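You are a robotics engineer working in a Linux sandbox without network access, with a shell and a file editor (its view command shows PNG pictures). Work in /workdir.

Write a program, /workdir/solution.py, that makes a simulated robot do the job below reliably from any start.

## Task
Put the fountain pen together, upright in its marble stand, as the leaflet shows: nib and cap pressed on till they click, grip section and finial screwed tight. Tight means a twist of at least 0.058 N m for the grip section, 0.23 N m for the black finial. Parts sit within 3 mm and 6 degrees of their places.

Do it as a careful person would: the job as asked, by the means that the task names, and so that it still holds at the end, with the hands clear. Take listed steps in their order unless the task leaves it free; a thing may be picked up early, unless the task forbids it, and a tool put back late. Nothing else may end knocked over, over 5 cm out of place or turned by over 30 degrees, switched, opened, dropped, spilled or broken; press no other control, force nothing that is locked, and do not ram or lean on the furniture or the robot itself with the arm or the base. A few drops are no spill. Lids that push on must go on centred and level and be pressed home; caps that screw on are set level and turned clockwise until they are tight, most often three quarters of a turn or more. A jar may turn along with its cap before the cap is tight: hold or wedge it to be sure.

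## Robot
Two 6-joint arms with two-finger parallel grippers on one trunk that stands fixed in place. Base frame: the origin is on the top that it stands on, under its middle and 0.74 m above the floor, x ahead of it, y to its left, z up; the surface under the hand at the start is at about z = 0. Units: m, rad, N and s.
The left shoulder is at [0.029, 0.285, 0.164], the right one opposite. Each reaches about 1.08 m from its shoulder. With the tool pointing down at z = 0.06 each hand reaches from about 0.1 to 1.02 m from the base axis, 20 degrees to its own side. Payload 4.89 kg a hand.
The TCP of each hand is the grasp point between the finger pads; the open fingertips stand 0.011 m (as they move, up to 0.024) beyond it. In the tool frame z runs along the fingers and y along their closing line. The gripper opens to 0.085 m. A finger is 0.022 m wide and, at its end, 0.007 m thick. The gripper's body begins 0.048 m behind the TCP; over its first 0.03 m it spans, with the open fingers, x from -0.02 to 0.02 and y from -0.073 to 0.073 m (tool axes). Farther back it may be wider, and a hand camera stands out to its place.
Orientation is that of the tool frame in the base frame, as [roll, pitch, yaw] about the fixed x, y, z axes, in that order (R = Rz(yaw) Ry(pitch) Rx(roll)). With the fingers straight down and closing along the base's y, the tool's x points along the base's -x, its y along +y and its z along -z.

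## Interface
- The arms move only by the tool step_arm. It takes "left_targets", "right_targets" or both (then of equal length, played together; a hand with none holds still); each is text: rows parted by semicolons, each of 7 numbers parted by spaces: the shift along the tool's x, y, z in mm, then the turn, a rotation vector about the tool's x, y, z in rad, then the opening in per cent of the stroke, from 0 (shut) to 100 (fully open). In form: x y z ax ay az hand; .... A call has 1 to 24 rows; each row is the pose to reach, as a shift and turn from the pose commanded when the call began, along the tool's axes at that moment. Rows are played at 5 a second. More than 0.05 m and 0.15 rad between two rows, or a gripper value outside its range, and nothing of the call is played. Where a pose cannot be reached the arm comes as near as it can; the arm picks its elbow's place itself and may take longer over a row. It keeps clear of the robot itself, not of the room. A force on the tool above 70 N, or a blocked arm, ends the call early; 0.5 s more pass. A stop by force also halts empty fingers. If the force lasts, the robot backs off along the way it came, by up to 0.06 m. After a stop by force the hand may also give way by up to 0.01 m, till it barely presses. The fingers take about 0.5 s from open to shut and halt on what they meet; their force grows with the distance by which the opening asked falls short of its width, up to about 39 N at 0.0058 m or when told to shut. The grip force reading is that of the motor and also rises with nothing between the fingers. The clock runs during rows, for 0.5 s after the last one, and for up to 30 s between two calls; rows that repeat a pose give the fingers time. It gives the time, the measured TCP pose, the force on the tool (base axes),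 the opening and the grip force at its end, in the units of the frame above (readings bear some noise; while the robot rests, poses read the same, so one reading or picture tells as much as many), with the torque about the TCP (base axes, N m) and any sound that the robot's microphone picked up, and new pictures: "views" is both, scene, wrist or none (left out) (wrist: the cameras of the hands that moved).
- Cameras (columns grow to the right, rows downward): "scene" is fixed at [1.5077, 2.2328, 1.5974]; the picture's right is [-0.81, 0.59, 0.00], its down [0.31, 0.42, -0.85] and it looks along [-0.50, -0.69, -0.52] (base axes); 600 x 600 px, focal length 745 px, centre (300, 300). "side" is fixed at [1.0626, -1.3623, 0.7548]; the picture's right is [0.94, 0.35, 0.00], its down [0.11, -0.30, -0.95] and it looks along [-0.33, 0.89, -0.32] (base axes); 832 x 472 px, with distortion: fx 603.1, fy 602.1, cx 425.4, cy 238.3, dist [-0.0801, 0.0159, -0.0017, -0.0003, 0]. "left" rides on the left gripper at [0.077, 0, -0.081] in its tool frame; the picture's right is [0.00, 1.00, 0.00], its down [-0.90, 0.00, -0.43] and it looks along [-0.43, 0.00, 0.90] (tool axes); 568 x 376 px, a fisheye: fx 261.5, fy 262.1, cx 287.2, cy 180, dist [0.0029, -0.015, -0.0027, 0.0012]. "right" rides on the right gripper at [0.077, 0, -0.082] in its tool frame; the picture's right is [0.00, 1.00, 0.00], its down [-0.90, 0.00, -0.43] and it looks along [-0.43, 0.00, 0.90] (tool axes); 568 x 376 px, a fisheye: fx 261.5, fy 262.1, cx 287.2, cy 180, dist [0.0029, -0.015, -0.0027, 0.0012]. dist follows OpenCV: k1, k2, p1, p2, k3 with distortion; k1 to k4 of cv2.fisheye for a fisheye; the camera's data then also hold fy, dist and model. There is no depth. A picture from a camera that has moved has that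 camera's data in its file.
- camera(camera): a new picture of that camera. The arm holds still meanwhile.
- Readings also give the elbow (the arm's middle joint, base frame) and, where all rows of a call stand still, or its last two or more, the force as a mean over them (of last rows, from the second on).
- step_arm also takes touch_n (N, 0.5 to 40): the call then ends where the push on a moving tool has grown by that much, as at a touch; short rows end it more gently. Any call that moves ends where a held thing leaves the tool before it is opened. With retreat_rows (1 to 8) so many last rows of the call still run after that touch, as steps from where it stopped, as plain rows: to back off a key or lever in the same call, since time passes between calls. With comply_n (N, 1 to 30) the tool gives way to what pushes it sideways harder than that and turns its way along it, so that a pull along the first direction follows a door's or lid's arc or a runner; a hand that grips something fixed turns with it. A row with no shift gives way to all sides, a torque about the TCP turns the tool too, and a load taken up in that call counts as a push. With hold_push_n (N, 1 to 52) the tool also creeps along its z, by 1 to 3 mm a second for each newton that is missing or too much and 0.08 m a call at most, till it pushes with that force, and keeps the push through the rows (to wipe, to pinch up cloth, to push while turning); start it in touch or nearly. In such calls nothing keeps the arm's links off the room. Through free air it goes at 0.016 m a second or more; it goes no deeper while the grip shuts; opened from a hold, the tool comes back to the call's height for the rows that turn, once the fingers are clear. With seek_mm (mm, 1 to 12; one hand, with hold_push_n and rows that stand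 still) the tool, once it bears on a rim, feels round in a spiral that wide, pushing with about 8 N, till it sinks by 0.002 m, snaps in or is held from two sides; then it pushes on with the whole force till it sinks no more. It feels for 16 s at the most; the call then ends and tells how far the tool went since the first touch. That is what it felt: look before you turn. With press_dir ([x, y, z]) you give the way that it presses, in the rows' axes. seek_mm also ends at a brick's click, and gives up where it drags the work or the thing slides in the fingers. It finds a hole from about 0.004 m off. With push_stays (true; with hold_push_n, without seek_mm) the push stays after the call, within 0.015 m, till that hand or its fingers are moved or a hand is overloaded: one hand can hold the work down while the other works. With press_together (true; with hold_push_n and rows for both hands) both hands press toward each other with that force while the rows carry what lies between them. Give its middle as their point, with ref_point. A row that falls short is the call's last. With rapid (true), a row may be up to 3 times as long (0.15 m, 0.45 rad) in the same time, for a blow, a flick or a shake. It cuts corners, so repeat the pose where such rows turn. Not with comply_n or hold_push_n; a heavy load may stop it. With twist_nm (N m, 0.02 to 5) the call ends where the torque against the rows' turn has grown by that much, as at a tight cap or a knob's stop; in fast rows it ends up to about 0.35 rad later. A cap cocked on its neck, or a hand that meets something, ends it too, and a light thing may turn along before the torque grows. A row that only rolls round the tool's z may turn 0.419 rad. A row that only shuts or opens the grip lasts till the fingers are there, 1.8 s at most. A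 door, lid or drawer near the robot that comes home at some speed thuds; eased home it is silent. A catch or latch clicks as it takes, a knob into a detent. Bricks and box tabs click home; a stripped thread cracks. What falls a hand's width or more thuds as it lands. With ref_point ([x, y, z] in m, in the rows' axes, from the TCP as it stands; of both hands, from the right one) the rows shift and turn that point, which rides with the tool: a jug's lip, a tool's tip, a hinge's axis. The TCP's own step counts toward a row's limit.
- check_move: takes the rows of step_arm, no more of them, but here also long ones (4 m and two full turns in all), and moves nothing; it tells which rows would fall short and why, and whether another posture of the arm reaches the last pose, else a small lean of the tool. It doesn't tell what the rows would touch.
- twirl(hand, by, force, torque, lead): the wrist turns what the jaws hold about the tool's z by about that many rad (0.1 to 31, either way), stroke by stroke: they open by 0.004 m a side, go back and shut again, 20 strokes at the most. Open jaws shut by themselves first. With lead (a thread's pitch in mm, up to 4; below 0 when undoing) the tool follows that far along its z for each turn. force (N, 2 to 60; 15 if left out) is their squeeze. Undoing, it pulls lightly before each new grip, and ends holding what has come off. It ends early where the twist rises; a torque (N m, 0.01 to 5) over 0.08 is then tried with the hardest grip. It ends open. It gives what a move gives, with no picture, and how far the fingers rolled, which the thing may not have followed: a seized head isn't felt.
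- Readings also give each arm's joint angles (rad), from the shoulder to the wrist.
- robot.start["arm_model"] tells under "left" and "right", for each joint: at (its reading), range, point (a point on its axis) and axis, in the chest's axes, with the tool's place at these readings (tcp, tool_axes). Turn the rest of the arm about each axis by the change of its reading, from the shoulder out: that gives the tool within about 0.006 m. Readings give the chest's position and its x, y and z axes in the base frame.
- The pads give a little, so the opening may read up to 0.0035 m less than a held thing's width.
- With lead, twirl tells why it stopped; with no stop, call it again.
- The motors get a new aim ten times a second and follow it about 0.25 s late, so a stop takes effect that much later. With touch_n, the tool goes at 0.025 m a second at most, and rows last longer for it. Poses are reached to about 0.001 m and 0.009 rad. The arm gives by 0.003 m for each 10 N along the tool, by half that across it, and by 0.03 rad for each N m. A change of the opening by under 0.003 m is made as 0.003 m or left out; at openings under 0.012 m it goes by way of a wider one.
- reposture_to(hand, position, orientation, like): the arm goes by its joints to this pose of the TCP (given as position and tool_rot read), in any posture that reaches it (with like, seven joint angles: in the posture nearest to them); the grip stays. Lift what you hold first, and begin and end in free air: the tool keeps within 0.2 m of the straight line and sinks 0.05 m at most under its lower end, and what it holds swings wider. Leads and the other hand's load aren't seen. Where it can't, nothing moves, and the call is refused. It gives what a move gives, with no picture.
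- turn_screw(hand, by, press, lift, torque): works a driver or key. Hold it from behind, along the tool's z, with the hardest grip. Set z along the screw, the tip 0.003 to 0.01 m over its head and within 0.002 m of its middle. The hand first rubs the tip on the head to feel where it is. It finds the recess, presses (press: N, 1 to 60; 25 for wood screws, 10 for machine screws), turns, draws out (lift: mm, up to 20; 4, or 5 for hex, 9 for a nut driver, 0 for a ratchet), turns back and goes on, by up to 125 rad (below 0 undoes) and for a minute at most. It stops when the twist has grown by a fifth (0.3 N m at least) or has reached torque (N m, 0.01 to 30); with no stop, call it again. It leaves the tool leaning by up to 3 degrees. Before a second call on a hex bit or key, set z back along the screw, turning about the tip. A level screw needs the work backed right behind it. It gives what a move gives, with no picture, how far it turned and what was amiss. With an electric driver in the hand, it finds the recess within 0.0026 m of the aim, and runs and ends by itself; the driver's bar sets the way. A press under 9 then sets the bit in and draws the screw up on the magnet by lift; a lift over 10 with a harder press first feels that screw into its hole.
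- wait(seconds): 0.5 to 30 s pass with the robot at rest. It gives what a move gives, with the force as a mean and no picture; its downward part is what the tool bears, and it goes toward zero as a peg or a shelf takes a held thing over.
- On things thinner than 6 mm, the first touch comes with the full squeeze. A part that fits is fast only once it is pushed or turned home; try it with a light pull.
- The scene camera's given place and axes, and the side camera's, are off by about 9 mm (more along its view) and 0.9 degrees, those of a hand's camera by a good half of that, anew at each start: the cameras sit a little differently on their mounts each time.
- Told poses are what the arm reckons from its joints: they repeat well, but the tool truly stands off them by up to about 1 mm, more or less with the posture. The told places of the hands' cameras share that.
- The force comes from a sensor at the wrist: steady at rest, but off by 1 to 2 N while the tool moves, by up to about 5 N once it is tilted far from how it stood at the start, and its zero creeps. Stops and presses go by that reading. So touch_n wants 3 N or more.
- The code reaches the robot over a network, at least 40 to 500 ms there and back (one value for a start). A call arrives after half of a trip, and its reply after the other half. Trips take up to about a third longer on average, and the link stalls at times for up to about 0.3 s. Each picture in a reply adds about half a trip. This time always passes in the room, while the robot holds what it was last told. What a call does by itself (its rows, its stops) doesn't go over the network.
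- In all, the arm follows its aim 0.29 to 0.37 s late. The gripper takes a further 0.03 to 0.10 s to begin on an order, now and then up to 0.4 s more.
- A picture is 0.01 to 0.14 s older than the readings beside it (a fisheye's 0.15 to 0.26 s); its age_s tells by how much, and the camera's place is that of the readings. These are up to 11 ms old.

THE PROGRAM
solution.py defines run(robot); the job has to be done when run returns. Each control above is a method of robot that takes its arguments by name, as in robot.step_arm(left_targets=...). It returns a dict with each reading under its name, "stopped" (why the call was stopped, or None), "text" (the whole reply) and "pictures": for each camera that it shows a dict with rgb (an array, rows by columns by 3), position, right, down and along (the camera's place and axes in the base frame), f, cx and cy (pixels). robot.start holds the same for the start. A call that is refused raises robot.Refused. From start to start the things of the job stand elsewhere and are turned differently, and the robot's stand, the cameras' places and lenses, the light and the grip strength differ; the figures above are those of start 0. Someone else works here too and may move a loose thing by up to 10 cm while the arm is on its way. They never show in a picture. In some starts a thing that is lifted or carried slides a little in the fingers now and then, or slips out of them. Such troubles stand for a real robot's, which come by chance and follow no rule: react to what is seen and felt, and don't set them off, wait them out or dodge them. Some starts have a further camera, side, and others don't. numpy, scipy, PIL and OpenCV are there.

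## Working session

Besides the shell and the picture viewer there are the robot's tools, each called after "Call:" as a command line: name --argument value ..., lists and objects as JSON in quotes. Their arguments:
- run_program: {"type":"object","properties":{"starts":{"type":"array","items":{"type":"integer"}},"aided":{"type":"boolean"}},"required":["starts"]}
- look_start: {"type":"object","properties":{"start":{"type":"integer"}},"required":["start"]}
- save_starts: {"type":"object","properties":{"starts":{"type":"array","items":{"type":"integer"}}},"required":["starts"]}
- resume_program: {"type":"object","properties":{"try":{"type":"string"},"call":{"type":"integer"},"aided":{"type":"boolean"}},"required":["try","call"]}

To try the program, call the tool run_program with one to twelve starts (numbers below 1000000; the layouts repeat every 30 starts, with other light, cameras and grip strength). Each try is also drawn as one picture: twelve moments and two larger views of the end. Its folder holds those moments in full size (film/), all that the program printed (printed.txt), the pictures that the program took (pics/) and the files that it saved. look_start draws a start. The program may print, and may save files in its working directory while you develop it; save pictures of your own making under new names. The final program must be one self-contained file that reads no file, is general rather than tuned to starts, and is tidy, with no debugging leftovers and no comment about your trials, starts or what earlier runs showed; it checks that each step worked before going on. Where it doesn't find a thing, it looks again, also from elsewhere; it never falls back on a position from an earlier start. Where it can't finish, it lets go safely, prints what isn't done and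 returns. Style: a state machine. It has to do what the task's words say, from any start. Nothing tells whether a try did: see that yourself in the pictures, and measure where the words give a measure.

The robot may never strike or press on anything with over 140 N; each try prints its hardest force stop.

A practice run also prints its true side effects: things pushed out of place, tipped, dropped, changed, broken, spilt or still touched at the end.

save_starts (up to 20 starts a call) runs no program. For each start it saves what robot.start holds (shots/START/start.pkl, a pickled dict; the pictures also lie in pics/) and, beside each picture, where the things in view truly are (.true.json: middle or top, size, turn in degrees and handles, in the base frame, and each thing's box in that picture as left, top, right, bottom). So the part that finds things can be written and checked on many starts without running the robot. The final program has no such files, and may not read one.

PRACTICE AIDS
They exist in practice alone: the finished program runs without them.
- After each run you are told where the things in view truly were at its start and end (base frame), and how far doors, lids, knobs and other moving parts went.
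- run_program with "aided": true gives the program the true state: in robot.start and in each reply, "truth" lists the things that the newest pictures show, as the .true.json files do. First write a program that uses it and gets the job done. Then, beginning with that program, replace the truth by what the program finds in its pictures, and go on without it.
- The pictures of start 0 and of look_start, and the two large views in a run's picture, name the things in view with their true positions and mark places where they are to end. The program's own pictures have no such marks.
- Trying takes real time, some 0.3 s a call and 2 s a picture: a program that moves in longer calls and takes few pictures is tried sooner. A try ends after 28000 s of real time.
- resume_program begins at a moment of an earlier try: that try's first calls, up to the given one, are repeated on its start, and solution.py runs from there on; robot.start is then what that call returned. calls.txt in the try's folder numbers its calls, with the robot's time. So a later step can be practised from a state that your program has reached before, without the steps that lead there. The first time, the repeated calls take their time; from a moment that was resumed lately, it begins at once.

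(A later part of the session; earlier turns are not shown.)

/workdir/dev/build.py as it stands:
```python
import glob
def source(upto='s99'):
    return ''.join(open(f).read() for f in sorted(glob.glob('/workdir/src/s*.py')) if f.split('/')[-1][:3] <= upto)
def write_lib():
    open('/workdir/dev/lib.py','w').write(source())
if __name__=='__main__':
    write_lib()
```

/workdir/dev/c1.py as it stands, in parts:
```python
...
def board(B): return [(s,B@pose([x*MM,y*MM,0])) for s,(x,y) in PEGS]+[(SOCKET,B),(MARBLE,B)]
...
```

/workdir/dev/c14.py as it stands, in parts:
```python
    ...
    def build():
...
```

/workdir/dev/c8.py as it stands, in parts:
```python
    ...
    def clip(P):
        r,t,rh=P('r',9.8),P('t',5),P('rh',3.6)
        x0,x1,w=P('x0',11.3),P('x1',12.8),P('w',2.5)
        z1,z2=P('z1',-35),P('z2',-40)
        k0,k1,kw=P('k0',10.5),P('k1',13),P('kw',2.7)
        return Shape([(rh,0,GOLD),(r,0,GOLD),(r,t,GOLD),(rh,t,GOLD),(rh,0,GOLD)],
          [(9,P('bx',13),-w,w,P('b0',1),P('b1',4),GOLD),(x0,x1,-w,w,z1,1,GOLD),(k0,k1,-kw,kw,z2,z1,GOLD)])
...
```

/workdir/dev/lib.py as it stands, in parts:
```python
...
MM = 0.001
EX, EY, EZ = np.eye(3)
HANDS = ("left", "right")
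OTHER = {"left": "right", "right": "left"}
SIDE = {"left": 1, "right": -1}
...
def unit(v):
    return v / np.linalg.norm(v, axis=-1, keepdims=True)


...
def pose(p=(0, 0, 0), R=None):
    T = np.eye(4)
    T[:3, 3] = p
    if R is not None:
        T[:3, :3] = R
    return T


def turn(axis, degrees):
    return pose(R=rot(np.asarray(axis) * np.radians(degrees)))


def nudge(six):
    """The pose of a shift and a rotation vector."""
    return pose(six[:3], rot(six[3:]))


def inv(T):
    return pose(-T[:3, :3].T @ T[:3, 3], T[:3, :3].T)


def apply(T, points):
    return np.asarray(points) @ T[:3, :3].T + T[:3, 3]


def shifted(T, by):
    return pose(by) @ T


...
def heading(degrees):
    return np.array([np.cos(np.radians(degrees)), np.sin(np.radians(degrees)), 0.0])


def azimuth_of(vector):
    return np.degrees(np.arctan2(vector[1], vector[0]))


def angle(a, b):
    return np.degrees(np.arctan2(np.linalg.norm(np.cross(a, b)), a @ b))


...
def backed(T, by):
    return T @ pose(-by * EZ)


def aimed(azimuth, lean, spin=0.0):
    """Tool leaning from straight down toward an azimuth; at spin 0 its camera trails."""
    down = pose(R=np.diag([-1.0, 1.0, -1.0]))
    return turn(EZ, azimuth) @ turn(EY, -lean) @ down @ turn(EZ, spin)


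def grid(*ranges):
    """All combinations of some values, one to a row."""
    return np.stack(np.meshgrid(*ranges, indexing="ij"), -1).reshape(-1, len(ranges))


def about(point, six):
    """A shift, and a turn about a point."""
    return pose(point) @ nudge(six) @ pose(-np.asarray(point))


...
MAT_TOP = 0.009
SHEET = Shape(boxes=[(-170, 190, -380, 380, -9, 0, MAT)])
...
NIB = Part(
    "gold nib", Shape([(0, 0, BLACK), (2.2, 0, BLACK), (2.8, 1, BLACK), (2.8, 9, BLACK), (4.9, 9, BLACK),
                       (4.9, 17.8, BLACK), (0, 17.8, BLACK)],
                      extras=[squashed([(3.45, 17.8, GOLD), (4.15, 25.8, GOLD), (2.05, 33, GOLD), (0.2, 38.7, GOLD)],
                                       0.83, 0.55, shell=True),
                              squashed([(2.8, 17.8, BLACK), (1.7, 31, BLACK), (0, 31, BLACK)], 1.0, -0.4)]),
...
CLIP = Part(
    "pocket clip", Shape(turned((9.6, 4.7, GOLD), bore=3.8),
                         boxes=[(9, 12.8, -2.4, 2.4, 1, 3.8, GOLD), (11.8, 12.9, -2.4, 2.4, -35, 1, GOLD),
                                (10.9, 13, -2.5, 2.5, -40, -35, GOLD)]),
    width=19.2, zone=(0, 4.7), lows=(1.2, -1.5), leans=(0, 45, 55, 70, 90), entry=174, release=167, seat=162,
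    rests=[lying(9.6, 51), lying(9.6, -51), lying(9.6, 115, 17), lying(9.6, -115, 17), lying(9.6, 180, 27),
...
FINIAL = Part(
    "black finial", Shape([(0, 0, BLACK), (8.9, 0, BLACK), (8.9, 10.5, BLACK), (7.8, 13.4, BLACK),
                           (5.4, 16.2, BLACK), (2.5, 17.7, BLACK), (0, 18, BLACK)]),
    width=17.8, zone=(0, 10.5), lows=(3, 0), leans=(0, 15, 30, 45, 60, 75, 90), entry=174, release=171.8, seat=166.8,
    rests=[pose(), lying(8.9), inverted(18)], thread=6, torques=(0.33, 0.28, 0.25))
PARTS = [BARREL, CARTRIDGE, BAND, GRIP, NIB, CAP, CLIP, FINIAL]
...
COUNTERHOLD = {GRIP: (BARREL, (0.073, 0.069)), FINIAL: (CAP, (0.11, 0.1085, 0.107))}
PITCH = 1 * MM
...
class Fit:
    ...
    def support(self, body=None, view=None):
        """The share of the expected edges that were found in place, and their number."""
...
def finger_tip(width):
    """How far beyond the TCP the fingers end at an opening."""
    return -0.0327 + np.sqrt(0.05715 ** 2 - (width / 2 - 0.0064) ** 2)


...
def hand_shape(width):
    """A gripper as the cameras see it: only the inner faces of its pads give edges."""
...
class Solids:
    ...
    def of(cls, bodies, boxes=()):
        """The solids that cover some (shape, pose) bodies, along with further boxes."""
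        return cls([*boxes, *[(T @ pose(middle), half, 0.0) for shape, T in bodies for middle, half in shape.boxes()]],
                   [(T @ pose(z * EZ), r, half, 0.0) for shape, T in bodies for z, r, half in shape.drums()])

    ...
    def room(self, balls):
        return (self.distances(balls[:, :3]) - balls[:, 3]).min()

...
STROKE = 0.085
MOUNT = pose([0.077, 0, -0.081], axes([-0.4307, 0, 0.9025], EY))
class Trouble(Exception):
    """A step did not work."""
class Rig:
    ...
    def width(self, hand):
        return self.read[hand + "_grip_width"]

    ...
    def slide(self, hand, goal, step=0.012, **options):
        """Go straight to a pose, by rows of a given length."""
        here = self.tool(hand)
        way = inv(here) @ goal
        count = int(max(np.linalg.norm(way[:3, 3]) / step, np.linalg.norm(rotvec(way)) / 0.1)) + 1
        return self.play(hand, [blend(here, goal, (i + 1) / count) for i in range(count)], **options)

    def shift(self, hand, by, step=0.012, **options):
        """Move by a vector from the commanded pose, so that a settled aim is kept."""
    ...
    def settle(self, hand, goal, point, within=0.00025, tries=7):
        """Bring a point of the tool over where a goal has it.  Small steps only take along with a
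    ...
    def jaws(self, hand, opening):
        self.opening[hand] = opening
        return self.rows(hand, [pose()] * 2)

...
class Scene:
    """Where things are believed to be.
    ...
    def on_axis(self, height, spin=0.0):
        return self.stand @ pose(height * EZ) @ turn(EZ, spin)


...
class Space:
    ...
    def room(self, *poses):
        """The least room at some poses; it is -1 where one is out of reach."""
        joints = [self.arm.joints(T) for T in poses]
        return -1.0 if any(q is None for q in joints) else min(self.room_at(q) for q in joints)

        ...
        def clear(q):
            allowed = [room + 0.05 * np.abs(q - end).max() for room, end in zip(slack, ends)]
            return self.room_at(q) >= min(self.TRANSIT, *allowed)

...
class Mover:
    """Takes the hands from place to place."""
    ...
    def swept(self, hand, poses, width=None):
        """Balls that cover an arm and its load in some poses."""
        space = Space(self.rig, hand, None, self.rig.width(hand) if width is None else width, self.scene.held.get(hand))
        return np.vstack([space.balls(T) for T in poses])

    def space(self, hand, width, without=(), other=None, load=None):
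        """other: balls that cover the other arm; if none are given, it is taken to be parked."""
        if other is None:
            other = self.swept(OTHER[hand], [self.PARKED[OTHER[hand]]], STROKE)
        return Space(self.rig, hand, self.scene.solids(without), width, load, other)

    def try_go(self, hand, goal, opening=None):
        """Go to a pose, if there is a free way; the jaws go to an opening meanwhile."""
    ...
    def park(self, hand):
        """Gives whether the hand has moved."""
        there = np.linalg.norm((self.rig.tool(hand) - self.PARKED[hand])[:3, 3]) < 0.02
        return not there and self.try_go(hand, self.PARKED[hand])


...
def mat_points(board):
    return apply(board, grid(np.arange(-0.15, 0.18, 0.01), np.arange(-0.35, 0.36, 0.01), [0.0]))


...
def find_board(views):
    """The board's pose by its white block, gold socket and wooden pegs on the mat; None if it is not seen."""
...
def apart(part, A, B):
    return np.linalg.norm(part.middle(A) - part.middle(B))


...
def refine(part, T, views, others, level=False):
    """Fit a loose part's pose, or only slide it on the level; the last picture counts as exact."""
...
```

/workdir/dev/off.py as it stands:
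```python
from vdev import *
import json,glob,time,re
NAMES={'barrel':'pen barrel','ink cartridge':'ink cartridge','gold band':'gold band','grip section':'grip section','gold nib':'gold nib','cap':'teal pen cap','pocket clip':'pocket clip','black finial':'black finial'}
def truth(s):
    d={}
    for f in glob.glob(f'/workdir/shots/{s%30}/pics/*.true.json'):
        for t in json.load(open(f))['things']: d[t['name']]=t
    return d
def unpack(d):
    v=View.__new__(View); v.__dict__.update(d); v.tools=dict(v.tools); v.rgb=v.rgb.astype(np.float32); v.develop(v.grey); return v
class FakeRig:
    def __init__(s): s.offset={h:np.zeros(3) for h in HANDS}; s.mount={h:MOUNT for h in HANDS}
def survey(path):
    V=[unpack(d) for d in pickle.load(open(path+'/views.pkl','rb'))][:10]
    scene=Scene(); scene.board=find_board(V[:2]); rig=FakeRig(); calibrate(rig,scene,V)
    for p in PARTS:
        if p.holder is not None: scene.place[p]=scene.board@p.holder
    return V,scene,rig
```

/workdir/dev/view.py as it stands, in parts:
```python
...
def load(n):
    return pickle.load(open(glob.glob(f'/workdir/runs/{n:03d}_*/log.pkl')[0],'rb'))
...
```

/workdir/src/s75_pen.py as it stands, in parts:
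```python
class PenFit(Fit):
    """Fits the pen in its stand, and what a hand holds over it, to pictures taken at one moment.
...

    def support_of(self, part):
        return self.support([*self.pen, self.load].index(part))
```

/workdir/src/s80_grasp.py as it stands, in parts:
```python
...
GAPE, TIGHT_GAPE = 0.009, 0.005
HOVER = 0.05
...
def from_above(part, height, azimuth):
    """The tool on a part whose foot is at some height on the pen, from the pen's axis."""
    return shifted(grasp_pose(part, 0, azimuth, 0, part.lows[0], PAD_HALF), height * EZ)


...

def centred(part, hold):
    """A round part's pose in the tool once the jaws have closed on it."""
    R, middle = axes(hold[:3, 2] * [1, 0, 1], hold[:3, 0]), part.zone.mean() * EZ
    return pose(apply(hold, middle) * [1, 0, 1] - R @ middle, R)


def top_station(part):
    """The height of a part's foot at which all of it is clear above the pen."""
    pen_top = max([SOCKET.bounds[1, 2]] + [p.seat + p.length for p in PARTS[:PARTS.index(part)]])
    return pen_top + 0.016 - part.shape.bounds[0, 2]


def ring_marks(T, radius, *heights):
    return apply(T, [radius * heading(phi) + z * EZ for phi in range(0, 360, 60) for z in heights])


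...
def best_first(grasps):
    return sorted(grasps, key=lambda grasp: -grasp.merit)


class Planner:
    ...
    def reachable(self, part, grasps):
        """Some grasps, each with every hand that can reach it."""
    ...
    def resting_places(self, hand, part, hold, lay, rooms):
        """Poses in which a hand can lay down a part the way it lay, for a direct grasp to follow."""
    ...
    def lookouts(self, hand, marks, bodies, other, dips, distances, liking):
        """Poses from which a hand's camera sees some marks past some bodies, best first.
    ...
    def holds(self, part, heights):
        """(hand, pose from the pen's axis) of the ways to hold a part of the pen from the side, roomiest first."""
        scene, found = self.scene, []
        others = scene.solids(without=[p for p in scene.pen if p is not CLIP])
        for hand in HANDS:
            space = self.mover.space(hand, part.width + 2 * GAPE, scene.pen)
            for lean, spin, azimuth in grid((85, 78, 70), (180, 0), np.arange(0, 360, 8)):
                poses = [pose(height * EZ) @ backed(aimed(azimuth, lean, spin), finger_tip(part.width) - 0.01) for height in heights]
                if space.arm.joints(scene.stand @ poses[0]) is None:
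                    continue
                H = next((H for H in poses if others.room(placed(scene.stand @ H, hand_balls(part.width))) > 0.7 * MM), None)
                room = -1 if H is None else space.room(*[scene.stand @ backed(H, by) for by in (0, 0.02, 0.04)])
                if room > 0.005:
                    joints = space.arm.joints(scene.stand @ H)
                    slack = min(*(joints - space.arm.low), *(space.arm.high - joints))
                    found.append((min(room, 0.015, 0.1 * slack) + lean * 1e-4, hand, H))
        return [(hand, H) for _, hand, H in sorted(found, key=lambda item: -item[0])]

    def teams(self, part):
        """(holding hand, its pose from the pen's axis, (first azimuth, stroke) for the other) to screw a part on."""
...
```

```bash
cd /workdir; python - <<'EOF'
p='src/s80_grasp.py'; s=open(p).read()
a=s.index("def centred("); b=s.index("def top_station(")
s=s[:a]+s[b:]
s=s.replace('''            for lean, spin, azimuth in grid((85, 78, 70), (180, 0), np.arange(0, 360, 8)):
                poses = [pose(height * EZ) @ backed(aimed(azimuth, lean, spin), finger_tip(part.width) - 0.01) for height in heights]''','''            for lean, azimuth in grid((85, 78, 70), np.arange(0, 360, 8)):
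                poses = [pose(height * EZ) @ backed(aimed(azimuth, lean, 180), finger_tip(part.width) - 0.01) for height in heights]''')
open(p,'w').write(s)
EOF
cat > src/s85_work.py <<'EOF'


# ---------------------------------------------------------------------------
# What the hands do
# ---------------------------------------------------------------------------

EMPTY = 0.002           # jaws that are shut to less than this hold nothing
LIKELY, SURE = 0.3, 0.45    # merits of a sighting
SEEN, WELL_SEEN = 0.3, 0.55  # shares of a part's edges that a fit has found


def spin_of(T):
    return azimuth_of(T[:3, 0])


class Worker:
    def __init__(self, robot):
        self.rig, self.scene = Rig(robot), Scene()
        self.mover = Mover(self.rig, self.scene)
        self.planner = Planner(self.mover)

    # Looking

    def look(self, hand):
        return self.rig.look(hand, mat_points(self.scene.board))

    def watch(self, hand, marks, bodies, dips, distances, liking, other=None):
        """Take a hand to where its camera sees some marks; gives whether there is such a place."""
        places = self.planner.lookouts(hand, marks, bodies, other, dips, distances, liking)
        return any(self.mover.go(hand, T, STROKE) for T in itertools.islice(places, 5))

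    def view_of(self, point, distances, liking):
        """A picture of a place on the board from above, or None."""
        marks = ring_marks(pose(point), 0.012, 0.004)
        bodies = self.scene.bodies(without=self.scene.loose)
        for hand in HANDS if point[1] > 0 else HANDS[::-1]:
            if self.watch(hand, marks, bodies, (58, 70), distances, liking):
                return self.look(hand)
        return None

    def post(self, worker, tools, width, marks, liking):
        """Post the other hand where it sees some marks on the pen, clear of a hand that works in some poses."""
        self.watch(OTHER[worker], marks, [(hand_shape(width), tools[0])], (12, 22, 35), (0.11, 0.13, 0.16, 0.2), liking,
                   self.mover.swept(worker, tools + [self.rig.tool(worker)], width + GAPE))

    def fit_pen(self, hand, part, guesses, enough=WELL_SEEN):
        """Look with both hands, and fit the pen with a part that is on it or held over it, from the best of some guesses."""
        views, fits = [self.look(h) for h in HANDS], []
        for guess in guesses:
            fits.append(PenFit(self.rig, self.scene, views, hand, part if part in self.scene.pen else None, guess))
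            if fits[-1].support_of(part)[0] > enough:
                break
        fit = max(fits, key=lambda fit: np.prod(fit.support_of(part)))
        self.scene.stand = fit.level_stand()
        return fit

    # Taking and letting go

    def holding(self, hand):
        return self.rig.width(hand) > EMPTY

    def grip(self, hand, width):
        """Shut the jaws on something of a known width; if they meet none, they open and draw back."""
        opening = self.rig.opening[hand]
        self.rig.jaws(hand, 0)
        found = self.rig.width(hand)
        if not max(width - 0.0035, EMPTY) < found < width + 0.002:
            self.let_go(hand, opening)
            raise Trouble(f"the {hand} jaws shut to {found / MM:.1f} mm, not {width / MM:.1f}")

    def let_go(self, hand, opening, by=HOVER):
        self.rig.jaws(hand, opening)
        self.rig.shift(hand, -by * self.rig.tool(hand)[:3, 2])

    def reach(self, hand, tool, point=None):
        """Go along the fingers to a pose, gently at the end.  With a point of the tool, that is placed exactly."""
        rig, start = self.rig, self.rig.tool(hand)
        distance = (inv(start) @ tool)[2, 3]
        stopped = rig.slide(hand, backed(tool, distance - 0.005))["stopped"]
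        if point is not None:
            rig.settle(hand, backed(tool, distance - 0.005), point)
        stopped = stopped or rig.shift(hand, (inv(rig.tool(hand)) @ tool)[2, 3] * tool[:3, 2], 0.004, touch_n=5)["stopped"]
        short = (inv(rig.tool(hand)) @ tool)[2, 3]
        if stopped:
            rig.shift(hand, -(0.0008 if short < 0.0015 else distance - short) * tool[:3, 2])
        if stopped and short >= 0.0015:
            raise Trouble(f"the {hand} hand met something {short / MM:.0f} mm short of its grasp")

    def take(self, part, grasp):
        """From above a loose part: see that it is still there, grasp it and lift it."""
        rig, scene, hand = self.rig, self.scene, grasp.hand
        hold = inv(grasp.tool) @ scene.loose[part]
        others = scene.bodies([part]) + [(SHEET, scene.board)]
        P, fit = refine(part, scene.loose[part], [self.look(hand)], others, level=True)
        share, count = fit.support()
        if share < SEEN or count < 8:
            raise Trouble(f"the {part.name} is not where it was")
        scene.loose[part] = P
        self.reach(hand, P @ inv(hold))
        self.grip(hand, grasp.width)
        scene.held[hand] = part, hold
        del scene.loose[part]
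        on_pen = np.linalg.norm(apply(inv(scene.stand), P[:3, 3])[:2]) < 0.01
        self.carefully(hand, rig.shift(hand, (top_station(part) + MAT_TOP - P[2, 3] if on_pen else 0.04) * EZ))

    def carefully(self, hand, reply):
        if reply["stopped"] or not self.holding(hand):
            raise Trouble(f"the {hand} hand's load: {reply['stopped'] or 'gone'}")

    def set_down(self, hand, P):
        """From above, lower what a hand holds to a pose on the mat, and leave it there."""
        rig, (part, hold) = self.rig, self.scene.held[hand]
        rig.shift(hand, (P[2, 3] - (rig.tool(hand) @ hold)[2, 3]) * EZ, 0.003, touch_n=4)
        del self.scene.held[hand]
        self.scene.loose[part] = P
        self.let_go(hand, rig.width(hand) + GAPE)

    # Work on the pen from above

    def over(self, part, azimuth):
        """The pose in which a hand waits over a part of the pen, and the one in which it grips it."""
        tool = self.scene.stand @ from_above(part, self.scene.pen[part][2, 3], azimuth)
        return backed(tool, part.length - part.lows[0] + 0.015), tool

    def hover(self, hand, part, azimuth):
        if not self.mover.go(hand, self.over(part, azimuth)[0], part.width + GAPE):
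            raise Trouble(f"the {hand} hand finds no way to the {part.name}")

    def seize(self, hand, part, azimuth, axis):
        """From over it, grip a part of the pen on the axis that a fit has given."""
        self.reach(hand, axis @ from_above(part, self.scene.pen[part][2, 3], azimuth), np.zeros(3))
        self.grip(hand, part.width)

    def release(self, hand, part):
        self.let_go(hand, part.width + GAPE, part.length - part.lows[0] + 0.015)

    def roll(self, hand, degrees, pace, sink=0.0, **options):
        """Turn a hand clockwise by so many degrees a row; gives how far it went, and whether it was stopped."""
        before, count = self.rig.tool(hand), min(int(abs(degrees) / pace) + 1, 24)
        rows = [pose(share * sink * EZ) @ turn(EZ, share * degrees) for share in np.arange(1, count + 1) / count]
        stopped = self.rig.rows(hand, rows, **options)["stopped"]
        return spin_of(inv(before) @ self.rig.tool(hand)), bool(stopped)

    def stroke(self, hand, part, degrees, pace, twist):
        """One stroke of screwing, from a grip to the same grip with open jaws; gives the same as roll."""
        done, stopped = self.roll(hand, degrees, pace, PITCH * degrees / 360, twist_nm=twist)
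        self.rig.jaws(hand, part.width + GAPE)
        self.roll(hand, -done, 20)
        return done, stopped
EOF
cat > src/s90_job.py <<'EOF'


# ---------------------------------------------------------------------------
# The job, as a state machine: each state is a method that gives the next one
# ---------------------------------------------------------------------------

State = enum.Enum("State", "SURVEY NEXT SEARCH FIND PICK SHOVE LAY_DOWN CARRY ALIGN INSERT VERIFY "
                           "PRESS FACE HOLD SCREW TIGHTEN INSPECT RECOVER GIVE_UP DONE")
# How often a state may come up for one part.
PATIENCE = collections.defaultdict(lambda: 12, {State.SURVEY: 4, State.SEARCH: 70, State.FIND: 25, State.ALIGN: 30})
# For the left hand, and mirrored for the right: x, y, z over the board, azimuth, lean, opening.
SURVEY_POSES = [(0.03, 0.2, 0.15, -90, 0, 0.085), (0.04, 0.06, 0.13, -140, 0, 0.03), (0.08, 0.1, 0.13, 0, 10, 0.05),
                (0.02, 0.16, 0.15, 90, 0, 0.015)]
SEARCH_SPOTS = grid([-0.11, 0.02, 0.15], [-0.36, -0.22, -0.075, 0.075, 0.22, 0.36], [0.0])


class Job(Worker):
    def __init__(self, robot):
        super().__init__(robot)
        self.todo = [None] + PARTS
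        self.visits = collections.Counter()
        self.doubts = []
        self.trouble = None
        self.hand = self.spin = self.axis = self.lay = self.team = None
        self.spots, self.refuted = [], []

    @property
    def part(self):
        return self.todo[0]

    def run(self):
        state = State.SURVEY
        while state is not State.DONE:
            state = self.step(state)

    def step(self, state):
        self.visits[state] += 1
        if self.visits[state] > PATIENCE[state]:
            self.trouble = f"{state.name.lower()} did not succeed; the last trouble: {self.trouble}"
            state = State.GIVE_UP
        try:
            return getattr(self, state.name.lower())()
        except Trouble as trouble:
            self.trouble = trouble
            return State.RECOVER

    def survey(self):
        """Find the board, calibrate the cameras on it, and note where the parts seem to be."""
        rig, scene, views = self.rig, self.scene, []
        for hand in HANDS:
            rise, spin = (0, 90) if self.visits[State.SURVEY] == 1 else (0.05, -50)
            rig.slide(hand, shifted(rig.tool(hand), rise * EZ) @ turn(EZ, spin * SIDE[hand]))
            rig.grey[hand] = None
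            views.append(rig.look(hand, mat_points(pose([0.5, 0, MAT_TOP]))))
        scene.board = scene.stand = find_board(views)
        if scene.board is None:
            return State.SURVEY
        scene.loose = {part: scene.board @ part.holder for part in PARTS if part.holder is not None}
        for hand in HANDS:
            self.mover.park(OTHER[hand])
            for x, y, z, azimuth, lean, opening in SURVEY_POSES:
                tool = scene.board @ pose([x, y * SIDE[hand], z]) @ aimed(azimuth * SIDE[hand], lean)
                if self.mover.try_go(hand, tool, opening):
                    views.append(self.look(hand))
        if calibrate(rig, scene, views).support()[0] < 0.4:
            return State.SURVEY
        scene.loose = {part: T for part, (merit, T) in locate(scene, views, PARTS).items() if merit > LIKELY}
        return State.NEXT

    def next(self):
        self.todo.pop(0)
        self.visits.clear()
        self.spots, self.refuted = [], []
        self.rig.heard = ""
        return State.FIND if self.todo else State.INSPECT

    def note(self, views, point, least):
        """Take from pictures of a place where the present part is, and the others that are near or unknown."""
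        loose = self.scene.loose
        parts = [part for part in self.todo if part not in loose or np.linalg.norm(part.middle(loose[part]) - point) < 0.11]
        seen = locate(self.scene, views, parts)
        loose.pop(self.part, None)
        loose.update({part: T for part, (merit, T) in seen.items() if merit > (least if part is self.part else SURE)})

    def search(self):
        """Look over the board for the part, one place after the other."""
        self.spots = self.spots or list(apply(self.scene.board, SEARCH_SPOTS))
        spot, toward = self.spots.pop(0), heading(137 * self.visits[State.SEARCH])
        view = self.view_of(spot, (0.2, 0.25), lambda along: 3 + along @ toward)
        if view:
            self.note([view], spot, LIKELY)
        place = self.scene.loose.get(self.part)
        if place is not None and sum(apart(self.part, place, T) < 0.015 for T in self.refuted) > self.visits[State.SEARCH] // 18:
            del self.scene.loose[self.part]
        return State.FIND if self.part in self.scene.loose else State.SEARCH

    def search_near(self, point):
        self.spots = sorted([point * [1, 1, 0] + MAT_TOP * EZ, *apply(self.scene.board, SEARCH_SPOTS)],
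                            key=lambda spot: np.linalg.norm(spot - point))
        return State.SEARCH

    def find(self):
        """Look closely, from two sides, at where the part is thought to be."""
        part, loose = self.part, self.scene.loose
        if part not in loose:
            return State.SEARCH
        thought, views = loose[part], []
        point = part.middle(thought)
        toward = heading(azimuth_of(thought[:3, 2]) + 45 + 110 * self.visits[State.FIND])
        for _ in range(2):
            views.append(self.view_of(point, (0.15, 0.18), lambda along: 1.2 + along @ toward))
            if views[-1] is None:
                raise Trouble(f"no camera gets near the {part.name}")
            toward = np.cross(EZ, unit(point - views[-1].T[:3, 3]))
        self.note(views, point, SURE if self.visits[State.FIND] < 4 else LIKELY)
        if part in loose:
            return State.PICK if apart(part, loose[part], thought) < 0.03 else State.FIND
        self.refuted.append(thought)
        return State.SEARCH if self.spots else self.search_near(point)

    def pick(self):
        """Take the part so that it can go onto the pen; failing that, just so as to lay it down better."""
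        part, planner = self.part, self.planner
        self.lay = self.scene.loose[part]
        self.spots = []
        direct = best_first(itertools.islice(planner.direct(part, self.lay, {}), 12))
        pinches = itertools.islice(planner.reachable(part, planner.pinches(part, self.lay)), 6)
        for grasp in itertools.chain(direct[:4], pinches):
            if self.mover.go(grasp.hand, backed(grasp.tool, HOVER), grasp.opening):
                self.hand = grasp.hand
                self.take(part, grasp)
                return State.CARRY if grasp.style else State.LAY_DOWN
        return State.SHOVE

    def shove(self):
        raise Trouble("no grasp")

    def lay_down(self):
        """Lay the part in an open place, turned so that it can be grasped well."""
        part, hold = self.scene.held[self.hand]
        for P in itertools.islice(self.planner.resting_places(self.hand, part, hold, self.lay, {}), 6):
            if self.mover.go(self.hand, shifted(P @ inv(hold), 0.025 * EZ)):
                self.set_down(self.hand, P)
                return State.FIND
        raise Trouble(f"there is no place to lay the {part.name} down")

    def carry(self):
        """Bring the part over the pen, and the other hand to where it sees both."""
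        rig, scene, hand = self.rig, self.scene, self.hand
        part, hold = scene.held[hand]
        for _, self.spin in self.planner.spins(hand, part, hold)[:6]:
            tools = [scene.on_axis(z, self.spin) @ inv(hold) for z in (part.entry + 0.005, part.release, top_station(part))]
            if self.mover.go(hand, tools[2]):
                sight = azimuth_of(scene.stand[:3, 3] - (tools[0] @ MOUNT)[:3, 3])
                marks = ring_marks(scene.on_axis(part.entry), part.width / 2, -0.006, 0.008)
                self.post(hand, tools + [backed(tools[1], HOVER)], rig.width(hand), marks,
                          lambda along: 0.6 + abs(along @ heading(sight + 90)))
                return State.ALIGN
        return State.LAY_DOWN

    def align(self):
        """See how the part sits in the hand and over the pen, and bring it into line just above it."""
        rig, scene, hand = self.rig, self.scene, self.hand
        part, hold = scene.held[hand]
        middle = apply(hold, part.zone.mean() * EZ)
        slides = [np.zeros(6)] + [sign * np.r_[way] for sign in (1, -1)
                                  for way in ((0, 0, 0.006, 0, 0, 0), (0.006, 0, 0, 0, 0, 0), (0, 0, 0, 0, 0.3, 0))]
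        fit = self.fit_pen(hand, part, [about(middle, six) @ hold for six in slides])
        if not self.holding(hand):
            raise Trouble(f"the {part.name} has slipped out")
        if fit.support_of(part)[0] < SEEN:
            return State.LAY_DOWN
        scene.held[hand], self.axis = (part, fit.hold), fit.axis
        height = (inv(fit.axis) @ rig.tool(hand) @ fit.hold)[2, 3]

        def tool_at(z, aside=0.0):
            return fit.axis @ turn(EZ, self.spin) @ pose([aside, 0, z]) @ inv(fit.hold)

        if angle(fit.hold[:3, 2], hold[:3, 2]) > 8 or apart(part, fit.hold, hold) > 0.004:
            rig.shift(hand, max(top_station(part) - height, 0) * EZ)
            return State.CARRY
        if height > part.entry + 0.009:
            aside = 0.0015 if part is CLIP else 0.0
            rig.slide(hand, tool_at(height, aside))
            self.carefully(hand, rig.slide(hand, tool_at(part.entry + 0.005, aside), 0.004, touch_n=6))
            return State.ALIGN
        rig.settle(hand, tool_at(part.entry + 0.003), fit.hold[:3, 3])
        return State.INSERT

    def insert(self):
        """Lower the part onto the pen, and let go if it has gone on."""
        rig, scene, hand = self.rig, self.scene, self.hand
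        part, hold = scene.held[hand]

        def height():
            return (inv(self.axis) @ rig.tool(hand) @ hold)[2, 3]

        rig.shift(hand, (part.release - height()) * self.axis[:3, 2], 0.002, touch_n=8)
        if not self.holding(hand):
            raise Trouble(f"the {part.name} has slipped out")
        if height() > part.release + 0.0025:
            rig.shift(hand, (part.entry + 0.005 - height()) * self.axis[:3, 2])
            return State.ALIGN if self.visits[State.INSERT] % 3 else State.LAY_DOWN
        scene.pen[part] = pose(height() * EZ) @ turn(EZ, self.spin)
        del scene.held[hand]
        self.let_go(hand, part.width + GAPE)
        return State.VERIFY

    def verify(self):
        """See that the part sits on the pen, as low and straight as it should before it is fastened."""
        part, scene = self.part, self.scene
        rest, left_at = part.seat + part.thread + (MM if part.thread or part.pushes else 0) * bool(part.pushes), scene.pen[part]
        guesses = [shifted(left_at, (rest - left_at[2, 3]) * EZ)] + [left_at] * bool(abs(left_at[2, 3] - rest) > 0.003)
        fit = self.fit_pen(self.hand, part, guesses, enough=1)
        T = fit.pen[part]
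        if fit.support_of(part)[0] < SEEN:
            del scene.pen[part]
            return self.search_near(scene.stand[:3, 3])
        if T[2, 3] > rest + 0.0025 or angle(T[:3, 2], EZ) > 10:
            del scene.pen[part]
            scene.loose[part] = fit.axis @ T
            return State.PICK
        scene.pen[part] = pose(rest * EZ) @ turn(EZ, spin_of(T))
        return State.PRESS if part.pushes else State.HOLD if part.thread else State.FACE if part.front else State.NEXT

    def turner(self, part, by):
        """Choose the hand and azimuth from which to turn a part of the pen by so much; gives the azimuth and turn."""
        for hand in (self.hand, OTHER[self.hand]):
            for other in (self.mover.swept(OTHER[hand], [self.rig.tool(OTHER[hand])]), None):
                way = self.planner.twist(hand, part, np.arange(0, 360, 10), by, other)
                if way and abs(way[1]) >= min(abs(by), 60):
                    self.hand = hand
                    return way
        raise Trouble(f"no hand gets over the {part.name}")

    def press(self):
        """Press the part on, harder each time, till it clicks."""
        part, rig = self.part, self.rig
        azimuth, _ = self.turner(part, 0)
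        self.hover(self.hand, part, azimuth)
        self.seize(self.hand, part, azimuth, self.fit_pen(self.hand, part, [self.scene.pen[part]]).axis)
        clicked = False
        for force in part.pushes:
            rig.rows(self.hand, [pose()] * 8, hold_push_n=force)
            clicked = "snap" in rig.heard or "click" in rig.heard
            if clicked:
                break
        rig.rows(self.hand, [pose()] * 5, hold_push_n=2)
        self.release(self.hand, part)
        if not clicked and self.visits[State.PRESS] < 3:
            return State.PRESS
        self.doubts += [f"the {part.name} did not click"] * (not clicked)
        self.scene.pen[part][2, 3] = part.seat
        return State.FACE if part.front else State.NEXT

    def face(self):
        """Turn the nib or the clip toward the front; once the finial is on, the whole pen."""
        part, scene = self.part, self.scene
        shown = part if part.front else CLIP
        first = self.visits[State.FACE] == 1
        azimuth, by = self.turner(part, -spin_of(scene.pen[shown]))
        self.hover(self.hand, part, azimuth)
        if first:
            waiting, gripping = self.over(part, azimuth)
            tools = [waiting] + [gripping @ turn(EZ, spin) for spin in np.linspace(0, -by, 5)]
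            best = EY if shown is NIB else EX
            self.post(self.hand, tools, part.width, ring_marks(scene.on_axis(0.142), 0.006, -0.006, 0.012),
                      lambda along: 0.1 + abs(along @ best) ** 2 * (shown is NIB or along[0] < 0))
        spins = (0, 40, -40, 80, -80, 130, -130, 180) if first else (0, 15, -15)
        fit = self.fit_pen(self.hand, shown, [scene.pen[shown] @ turn(EZ, spin) for spin in spins], enough=1)
        spin = spin_of(fit.pen[shown])
        scene.pen[shown] = pose(shown.seat * EZ) @ turn(EZ, spin)
        if abs(spin) < 1.5 or self.visits[State.FACE] > 5:
            self.doubts += [f"the {shown.name} faces {spin:.0f} degrees off the front"] * bool(abs(spin) > 5)
            return State.NEXT
        azimuth, by = self.turner(part, -spin)
        self.hover(self.hand, part, azimuth)
        self.seize(self.hand, part, azimuth, fit.axis)
        done, _ = self.roll(self.hand, -by, 10)
        self.release(self.hand, part)
        scene.pen[shown] = scene.pen[shown] @ turn(EZ, -done)
        return State.FACE

    def hold(self):
        """Hold the pen from the side, so that it can't turn along while the part is screwed on."""
        base = COUNTERHOLD[self.part][0]
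        for hand in HANDS:
            self.mover.park(hand)
        for holder, H, way in self.planner.teams(self.part)[:6]:
            if self.mover.try_go(holder, backed(self.scene.stand @ H, 0.04), base.width + 2 * GAPE):
                self.hand, self.team = OTHER[holder], way
                self.hover(self.hand, self.part, way[0])
                axis = self.fit_pen(holder, self.part, [self.scene.pen[self.part]]).axis
                self.reach(holder, axis @ H)
                self.grip(holder, base.width)
                return State.SCREW
        raise Trouble(f"no hand gets to hold the {base.name}")

    def screw(self):
        """Screw the part down by two turns or so, or till it is snug."""
        part, hand, (azimuth, by) = self.part, self.hand, self.team
        fit = self.fit_pen(hand, part, [self.scene.pen[part]])
        if fit.support_of(part)[0] < SEEN:
            raise Trouble(f"the {part.name} is not seen on the pen")
        height = np.clip(fit.pen[part][2, 3], part.seat, part.seat + part.thread)
        self.scene.pen[part] = pose(height * EZ)
        self.seize(hand, part, azimuth, fit.axis)
        turned = 0
        while True:
            done, snug = self.stroke(hand, part, -by, 20, 0.1)
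            turned += done
            if snug or turned > 720:
                break
            self.rig.jaws(hand, 0)
        height = max(height - PITCH * turned / 360, part.seat)
        self.scene.pen[part] = pose(height * EZ)
        if snug and height < part.seat + 0.002:
            return State.TIGHTEN
        self.release(hand, part)
        return State.SCREW

    def tighten(self):
        """Turn on slowly till the twist is well over what is asked."""
        part, hand, tight = self.part, self.hand, False
        for twist in part.torques:
            self.rig.jaws(hand, 0)
            tight = self.stroke(hand, part, min(-self.team[1], 60), 2.6, twist)[1]
            if tight:
                break
        self.release(hand, part)
        if not tight and self.visits[State.TIGHTEN] < 3:
            return State.SCREW
        self.doubts += [f"the {part.name} may not be tight"] * (not tight)
        self.scene.pen[part] = pose(part.seat * EZ)
        self.let_go(OTHER[hand], self.rig.width(OTHER[hand]) + 2 * GAPE, 0.04)
        return State.FACE if part is FINIAL else State.NEXT

    def inspect(self):
        """Take the hands away, and tell what could not be made sure of."""
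        for hand in HANDS + HANDS[:1]:
            self.mover.park(hand)
        print("Not done: " + "; ".join(self.doubts) + "." if self.doubts else "The pen is put together.")
        return State.DONE

    def recover(self):
        """After a step that failed: free the hands, and go on from what is known of the part."""
        rig, scene, part = self.rig, self.scene, self.part
        if part is None:
            return State.SURVEY
        for hand in HANDS:
            if hand not in scene.held and rig.opening[hand] == 0:
                self.let_go(hand, rig.width(hand) + GAPE, 0.04)
        if self.hand in scene.held:
            place = rig.tool(self.hand) @ scene.held[self.hand][1]
            rig.shift(self.hand, 0.03 * EZ)
            if self.holding(self.hand):
                return State.CARRY
            del scene.held[self.hand]
            return self.search_near(part.middle(place))
        return State.VERIFY if part in scene.pen else State.FIND

    def give_up(self):
        print("Not done:", self.trouble)
        return State.DONE


def run(robot):
    Job(robot).run()
EOF
python - <<'EOF'
p='/workdir/src/s75_pen.py'; s=open(p).read()
s=s.replace('''    def support_of(self''','''    def level_stand(self):
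        """The stand's pose, kept flat on the mat."""
        return self.scene.stand @ nudge(self.x[:6] * [1, 1, 0, 0, 0, 1])

    def support_of(self''')
open(p,'w').write(s)
EOF
cat > dev/job.py <<'EOF'
"""dev wrapper: logging, truth, state pickles.  solution.py: exec(open(job.py)); run=make(...)"""
import sys; sys.path.insert(0,'/workdir/dev')
import build, pickle, time, glob, os, traceback, copy, io
exec(build.source())
np.set_printoptions(precision=4, suppress=True, linewidth=170)
NAMES={'barrel':'pen barrel','ink cartridge':'ink cartridge','gold band':'gold band','grip section':'grip section','gold nib':'gold nib','cap':'teal pen cap','pocket clip':'pocket clip','black finial':'black finial'}
class Pk(pickle.Pickler):
    def persistent_id(s,o):
        if isinstance(o,Part): return ('part',o.name)
        if isinstance(o,State): return ('state',o.name)
class Unpk(pickle.Unpickler):
    def persistent_load(s,i): return State[i[1]] if i[0]=='state' else next(p for p in PARTS if p.name==i[1])
SKIP=('rig','scene','mover','planner','n','log','t0','out','full','stop','truths','quiet')
def snapshot(j):
    return dict(job={k:(str(v) if isinstance(v,Trouble) else v) for k,v in j.__dict__.items() if k not in SKIP and isinstance(v,(list,dict,tuple,str,int,float,np.ndarray,np.number,type(None),Trouble,set))},
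        scene=dict(j.scene.__dict__),rig={k:v for k,v in j.rig.__dict__.items() if k in('offset','mount','grey','opening','heard')},n=j.n)
def dumps(o):
    f=io.BytesIO(); Pk(f).dump(o); return f.getvalue()
def loads(b): return Unpk(io.BytesIO(b)).load()
def restore(j,d):
    j.__dict__.update(d['job']); j.scene.__dict__.update(d['scene']); j.rig.__dict__.update(d['rig']); j.n=d['n']
_locate,_refine,_calibrate=locate,refine,calibrate
J=None
def locate(scene,views,parts):
    r=_locate(scene,views,parts)
    if J: J.say('  seen '+', '.join('%s %.2f%s'%(p.name[-4:],m,J.err(p,T)) for p,(m,T) in r.items() if m>0.2 or p is J.part))
    return r
def calibrate(rig,scene,views):
    f=_calibrate(rig,scene,views)
    if J: J.say('  cal %.2f n%d'%(f.support()[0],len(views)),scene.board[:2,3],'off',(f.x[3:6]*1e3).round(1),(f.x[12:15]*1e3).round(1))
    return f
class Dev(Job):
    def __init__(s,robot,stop=None):
        global J
        super().__init__(robot); J=s; s.n=0; s.log=[]; s.out=open('log.txt','w'); s.stop=stop; s.truths={}; s.full=[]; s.t0=time.time()
        call,look=s.rig.call,s.rig.look
        def counted(name,**k):
            s.n+=1; r=call(name,**k)
            for t in r.get('truth') or []: s.truths[t['name']]=t
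            if r.get('stopped') or r.get('heard'):
                h='left' if 'left_targets' in k else 'right'
                s.say('  #%d %s %s F%s T%s w%.1f'%(s.n,(r.get('stopped') or '')[:60],r.get('heard') or '',r[h+'_contact_force'],r[h+'_wrist_torque'],r[h+'_grip_width']*1e3))
            return r
        def looked(h,pts):
            v=look(h,pts); d=dict(v.__dict__); d.update(rgb=v.rgb.astype(np.uint8),image=None,maps=None,broad=None,grey=s.rig.grey[h],tools=dict(v.tools),n=s.n,truth=s.rig.read.get('truth'),tag=s.full[-1][0],snap=dumps(snapshot(s)))
            s.log.append((v,d)); return v
        s.rig.call,s.rig.look=counted,looked
    def say(s,*a): print(*a,file=s.out,flush=True)
    def err(s,p,T):
        t=s.truths.get(NAMES[p.name])
        return '' if t is None else '(%.0f)'%(np.linalg.norm(p.middle(T)[:2]-t['centre'][:2])*1e3)
    def fit_pen(s,hand,part,guesses,*a,**k):
        before=s.scene.stand; f=super().fit_pen(hand,part,guesses,*a,**k); held=part not in s.scene.pen
        T=inv(f.axis)@f.tool@f.hold if held else f.pen[part]; t=s.truths.get(NAMES[part.name])
        txt=''
        if held: D=inv(s.scene.held[hand][1])@f.hold; txt='dhold %s %.0f'%((D[:3,3]*1e3).round(1),angle(D[:3,2],EZ))
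        s.say('  fit #%d %.2f/%d all %.2f'%(s.n,*f.support_of(part),f.support()[0]),(T[:3,3]*1e3).round(1),'tilt %.1f spin %.0f'%(angle(T[:3,2],EZ),spin_of(T)),txt,'st',((s.scene.stand-before)[:2,3]*1e3).round(1),
              '' if t is None else 'TRUE z%.0f t%s y%s'%(t['foot_top_z'][0]*1e3-9,t['tilt'],t['yaw']-90))
        return f
    def take(s,part,g):
        s.say('  grasp %s %.1f %s open %.0f'%(g.hand,g.merit,g.style and tuple(round(float(x),4) for x in g.style),g.opening*1e3)); super().take(part,g); s.say('  w%.1f'%(s.rig.width(g.hand)*1e3))
    def step(s,state):
        name=s.todo[0].name[-4:].strip() if s.todo and s.todo[0] else ''
        s.full.append((name+' '+state.name,s.n,dumps((state,snapshot(s)))))
        if s.stop and s.stop(s,state): return State.DONE
        s.say('%s %s #%d t%.0f r%.0f'%(name,state.name,s.n,s.rig.read['clock'],time.time()-s.t0))
        r=super().step(state)
        if r is State.RECOVER: s.say('  TROUBLE',s.trouble)
        return r
    def go(s,state):
        try:
            while state is not State.DONE: state=s.step(state)
        except Exception: s.say(traceback.format_exc()); print(traceback.format_exc()[-700:])
        for v,d in s.log: d['T']=v.T
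        pickle.dump([d for v,d in s.log],open('views.pkl','wb')); pickle.dump(dict(states=s.full,start={k:s.rig.robot.start[k] for k in('arm_model','chest position')}),open('states.pkl','wb'))
        odd=collections.Counter(t for t,_,_ in s.full if t.split()[-1] in('RECOVER','SEARCH','LAY_DOWN','SHOVE','GIVE_UP'))
        print('calls',s.n,'clock %.0f real %.0f'%(s.rig.read['clock'],time.time()-s.t0),dict(odd))
def make(resume=None,stop=None):
    def run(robot):
        state=State.SURVEY
        if resume:
            D=pickle.load(open(glob.glob(f'/workdir/runs/{resume[0]}*/states.pkl')[0],'rb'))
            for k,v in D['start'].items(): robot.start.setdefault(k,v)
        j=Dev(robot,stop)
        if resume:
            state,d=loads([b for t,n,b in D['states'] if n==resume[1]][0]); restore(j,d)
        j.go(state)
    return run
EOF
cat > solution.py <<'EOF'
exec(open('/workdir/dev/job.py').read())
run=make()
EOF
cat > dev/g8.py <<'EOF'
from g1 import *
for x in (0.455,0.505):
  for y in (-0.1,-0.05,0,0.05,0.1):
    sc=Scene(); sc.board=sc.stand=pose([x,y,MAT_TOP]); rig=Rig(R); pl=Planner(Mover(rig,sc)); out=[]; t0=time.time()
    out.append('park %s'%[round(pl.mover.space(h,STROKE).room(pl.mover.PARKED[h]),3) for h in HANDS])
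    for p in PARTS:
        sc.pen[p]=pose(p.seat*EZ)
        if p.thread:
            T=pl.teams(p); out.append('%d:'%len(T)+(str((T[0][0][0],round(azimuth_of(T[0][1][:3,2])),round(angle(T[0][1][:3,2],-EZ)),int(T[0][2][1]))) if T else ''))
        if p in(NIB,CLIP): out.append(str([(lambda w:w and int(w[1]))(pl.twist(h,p,np.arange(0,360,10),170)) for h in HANDS]))
    print(x,y,*out,'%.0fs'%(time.time()-t0),flush=True)
EOF
cd dev; python g8.py
```

```text
0.455 -0.1 park [np.float64(0.11), np.float64(0.049)] 12:('l', -152, 85, -160) [170, 170] [170, 170] 29:('l', -168, 85, -160) 5s
0.455 -0.05 park [np.float64(0.105), np.float64(0.051)] 13:('l', -160, 85, -160) [170, 170] [170, 170] 31:('l', -160, 85, -160) 5s
0.455 0 park [np.float64(0.071), np.float64(0.071)] 7:('l', -120, 85, -160) [170, 170] [170, 170] 30:('r', 120, 78, -160) 5s
0.455 0.05 park [np.float64(0.051), np.float64(0.105)] 11:('r', 168, 85, -160) [170, 170] [170, 170] 31:('r', 136, 85, -160) 6s
0.455 0.1 park [np.float64(0.049), np.float64(0.11)] 11:('r', 160, 85, -160) [170, 170] [170, 170] 29:('r', 136, 85, -160) 6s
0.505 -0.1 park [np.float64(0.11), np.float64(0.095)] 9:('l', -152, 85, -160) [170, 170] [170, 170] 28:('l', -152, 85, -160) 5s
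0.505 -0.05 park [np.float64(0.11), np.float64(0.096)] 11:('l', -144, 85, -160) [170, 170] [170, 170] 33:('l', -152, 85, -160) 5s
0.505 0 park [np.float64(0.11), np.float64(0.11)] 9:('l', -120, 85, -160) [170, 170] [170, 170] 36:('l', -128, 78, -160) 5s
0.505 0.05 park [np.float64(0.096), np.float64(0.11)] 9:('r', 152, 85, -160) [170, 170] [170, 170] 33:('r', 128, 85, -160) 5s
0.505 0.1 park [np.float64(0.095), np.float64(0.11)] 8:('r', 152, 85, -160) [170, 170] [170, 170] 28:('r', 136, 85, -160) 5s
```

Call:
run_program --starts '[0]' --aided true

```text
start 0: the program ran to its end; ended at 810 s after 321 calls; force stops 0; side effects: none; picture: runs/025_start0/film.png
truly, at the start (base frame, m): pen barrel middle [0.595, -0.12, 0.053], turned 90.0 degrees; ink cartridge middle [0.595, -0.2, 0.05], turned 90.0 degrees; gold band middle [0.495, -0.12, 0.024], turned 90.0 degrees; pocket clip middle [0.532, -0.096, 0.018], turned 49.0 degrees; grip section middle [0.581, 0.011, 0.016], turned 90.0 degrees; gold nib middle [0.428, 0.156, 0.014], turned 37.0 degrees; teal pen cap middle [0.525, 0.235, 0.019], turned 142.0 degrees; black finial middle [0.622, 0.122, 0.018], turned -46.0 degrees; marble pen stand middle [0.505, 0.0, 0.035], turned 90.0 degrees; fountain pen board middle [0.515, 0.0, 0.03], turned 90.0 degrees; fountain pen leaflet middle [0.239, 0.0, 0.133], turned 90.0 degrees
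truly, at the end (base frame, m): pen barrel middle [0.525, 0.068, 0.073], turned 97.0 degrees; ink cartridge middle [0.664, -0.115, 0.05], turned 119.0 degrees; gold band middle [0.553, -0.05, 0.024], turned 98.0 degrees; pocket clip middle [0.586, -0.021, 0.018], turned 58.0 degrees; grip section middle [0.619, 0.085, 0.017], turned -88.0 degrees; gold nib middle [0.446, 0.213, 0.014], turned 45.0 degrees; teal pen cap middle [0.532, 0.305, 0.019], turned 151.0 degrees; black finial middle [0.643, 0.208, 0.018], turned -37.0 degrees; marble pen stand middle [0.545, 0.07, 0.035], turned 98.0 degrees; fountain pen board middle [0.555, 0.071, 0.03], turned 98.0 degrees; stamp carousel board middle [0.5, 0.0, -0.239], turned 90.0 degrees; fountain pen leaflet middle [0.239, 0.0, 0.133], turned 90.0 degrees
Not done: search did not succeed; the last trouble: None
calls 321 clock 809 real 956 {'rrel SEARCH': 5, 'idge SEARCH': 71}
```

```bash
cd /workdir; head -60 runs/025_start0/log.txt | cut -c1-200
```

```text
 SURVEY #0 t0 r0
  cal 0.82 n10 [ 0.5052 -0.0001] off [-0.2 -0.3  0.1] [ 0.2  0.3 -0.5]
  seen nial 0.77(0), tion 0.71(0), cap 0.70(1),  nib 0.70(0), clip 0.65(0), idge 0.54(0), rrel 0.52(3)
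 NEXT #22 t45 r63
rrel FIND #22 t45 r63
  seen clip 0.69(1), idge 0.41(35), rrel 0.07(33)
rrel SEARCH #28 t77 r92
  seen clip 0.76(0), idge 0.48(1), rrel 0.29(37), band 0.20(179)
rrel SEARCH #30 t85 r101
  seen rrel 0.53(2), band 0.23(118)
rrel SEARCH #32 t91 r107
  seen tion 0.74(2), clip 0.69(1), rrel 0.51(49)
rrel FIND #34 t97 r116
  seen idge 0.36(82), band 0.28(253), rrel 0.28(58)
rrel SEARCH #38 t105 r133
  seen rrel 0.34(47), idge 0.34(39), band 0.22(12)
rrel FIND #41 t117 r160
  seen clip 0.43(60), idge 0.39(93), rrel 0.21(2)
rrel SEARCH #45 t126 r177
  seen rrel 0.57(1), band 0.40(8), idge 0.32(48)
rrel FIND #47 t131 r193
  seen clip 0.62(1), idge 0.41(67), rrel 0.39(1), band 0.33(137)
rrel PICK #52 t145 r212
  grasp right 3.3 (0.0, 0.0, 0.048, 0.011) open 25
  w15.7
rrel CARRY #59 t162 r229
rrel ALIGN #62 t176 r250
  fit #64 0.69/125 all 0.32 [-0.3  3.1 70.7] tilt 0.7 spin 0 dhold [0.2 0.8 2.3] 1 st [ 0.  -3.4] TRUE z72 t1 y0.0
rrel ALIGN #66 t178 r256
  fit #68 0.59/99 all 0.29 [ 0.5  0.4 57.3] tilt 0.6 spin 0 dhold [-0.2 -1.   0.1] 1 st [-0.5 -1.3] TRUE z58 t0 y0.0
rrel INSERT #71 t182 r262
rrel VERIFY #74 t189 r272
  fit #76 0.73/117 all 0.33 [ 0.1  0.2 22.9] tilt 0.3 spin 0  st [-0.2 -0. ] TRUE z24 t0 y0.0
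rrel NEXT #76 t189 r274
idge FIND #76 t189 r274
  seen band 0.32(97), idge 0.09(48)
idge SEARCH #81 t200 r287
  seen clip 0.58(2), band 0.36(14), idge 0.14(45)
idge SEARCH #84 t208 r295
  seen band 0.40(9), idge 0.20(46)
idge SEARCH #87 t218 r306
  seen idge 0.39(86), band 0.22(13)
idge FIND #89 t224 r313
  seen idge 0.41(83)
idge SEARCH #93 t233 r322
  seen clip 0.31(9)
idge SEARCH #96 t241 r330
  seen clip 0.84(0), tion 0.44(10), idge 0.35(70), band 0.27(114)
idge FIND #98 t245 r336
  seen idge 0.41(61), band 0.33(20)
idge SEARCH #102 t253 r345
  seen idge 0.06(58)
idge SEARCH #104 t256 r349
  seen 
idge SEARCH #107 t265 r357
  seen 
idge SEARCH #109 t270 r363
  seen 
idge SEARCH #111 t275 r369
  seen 
```

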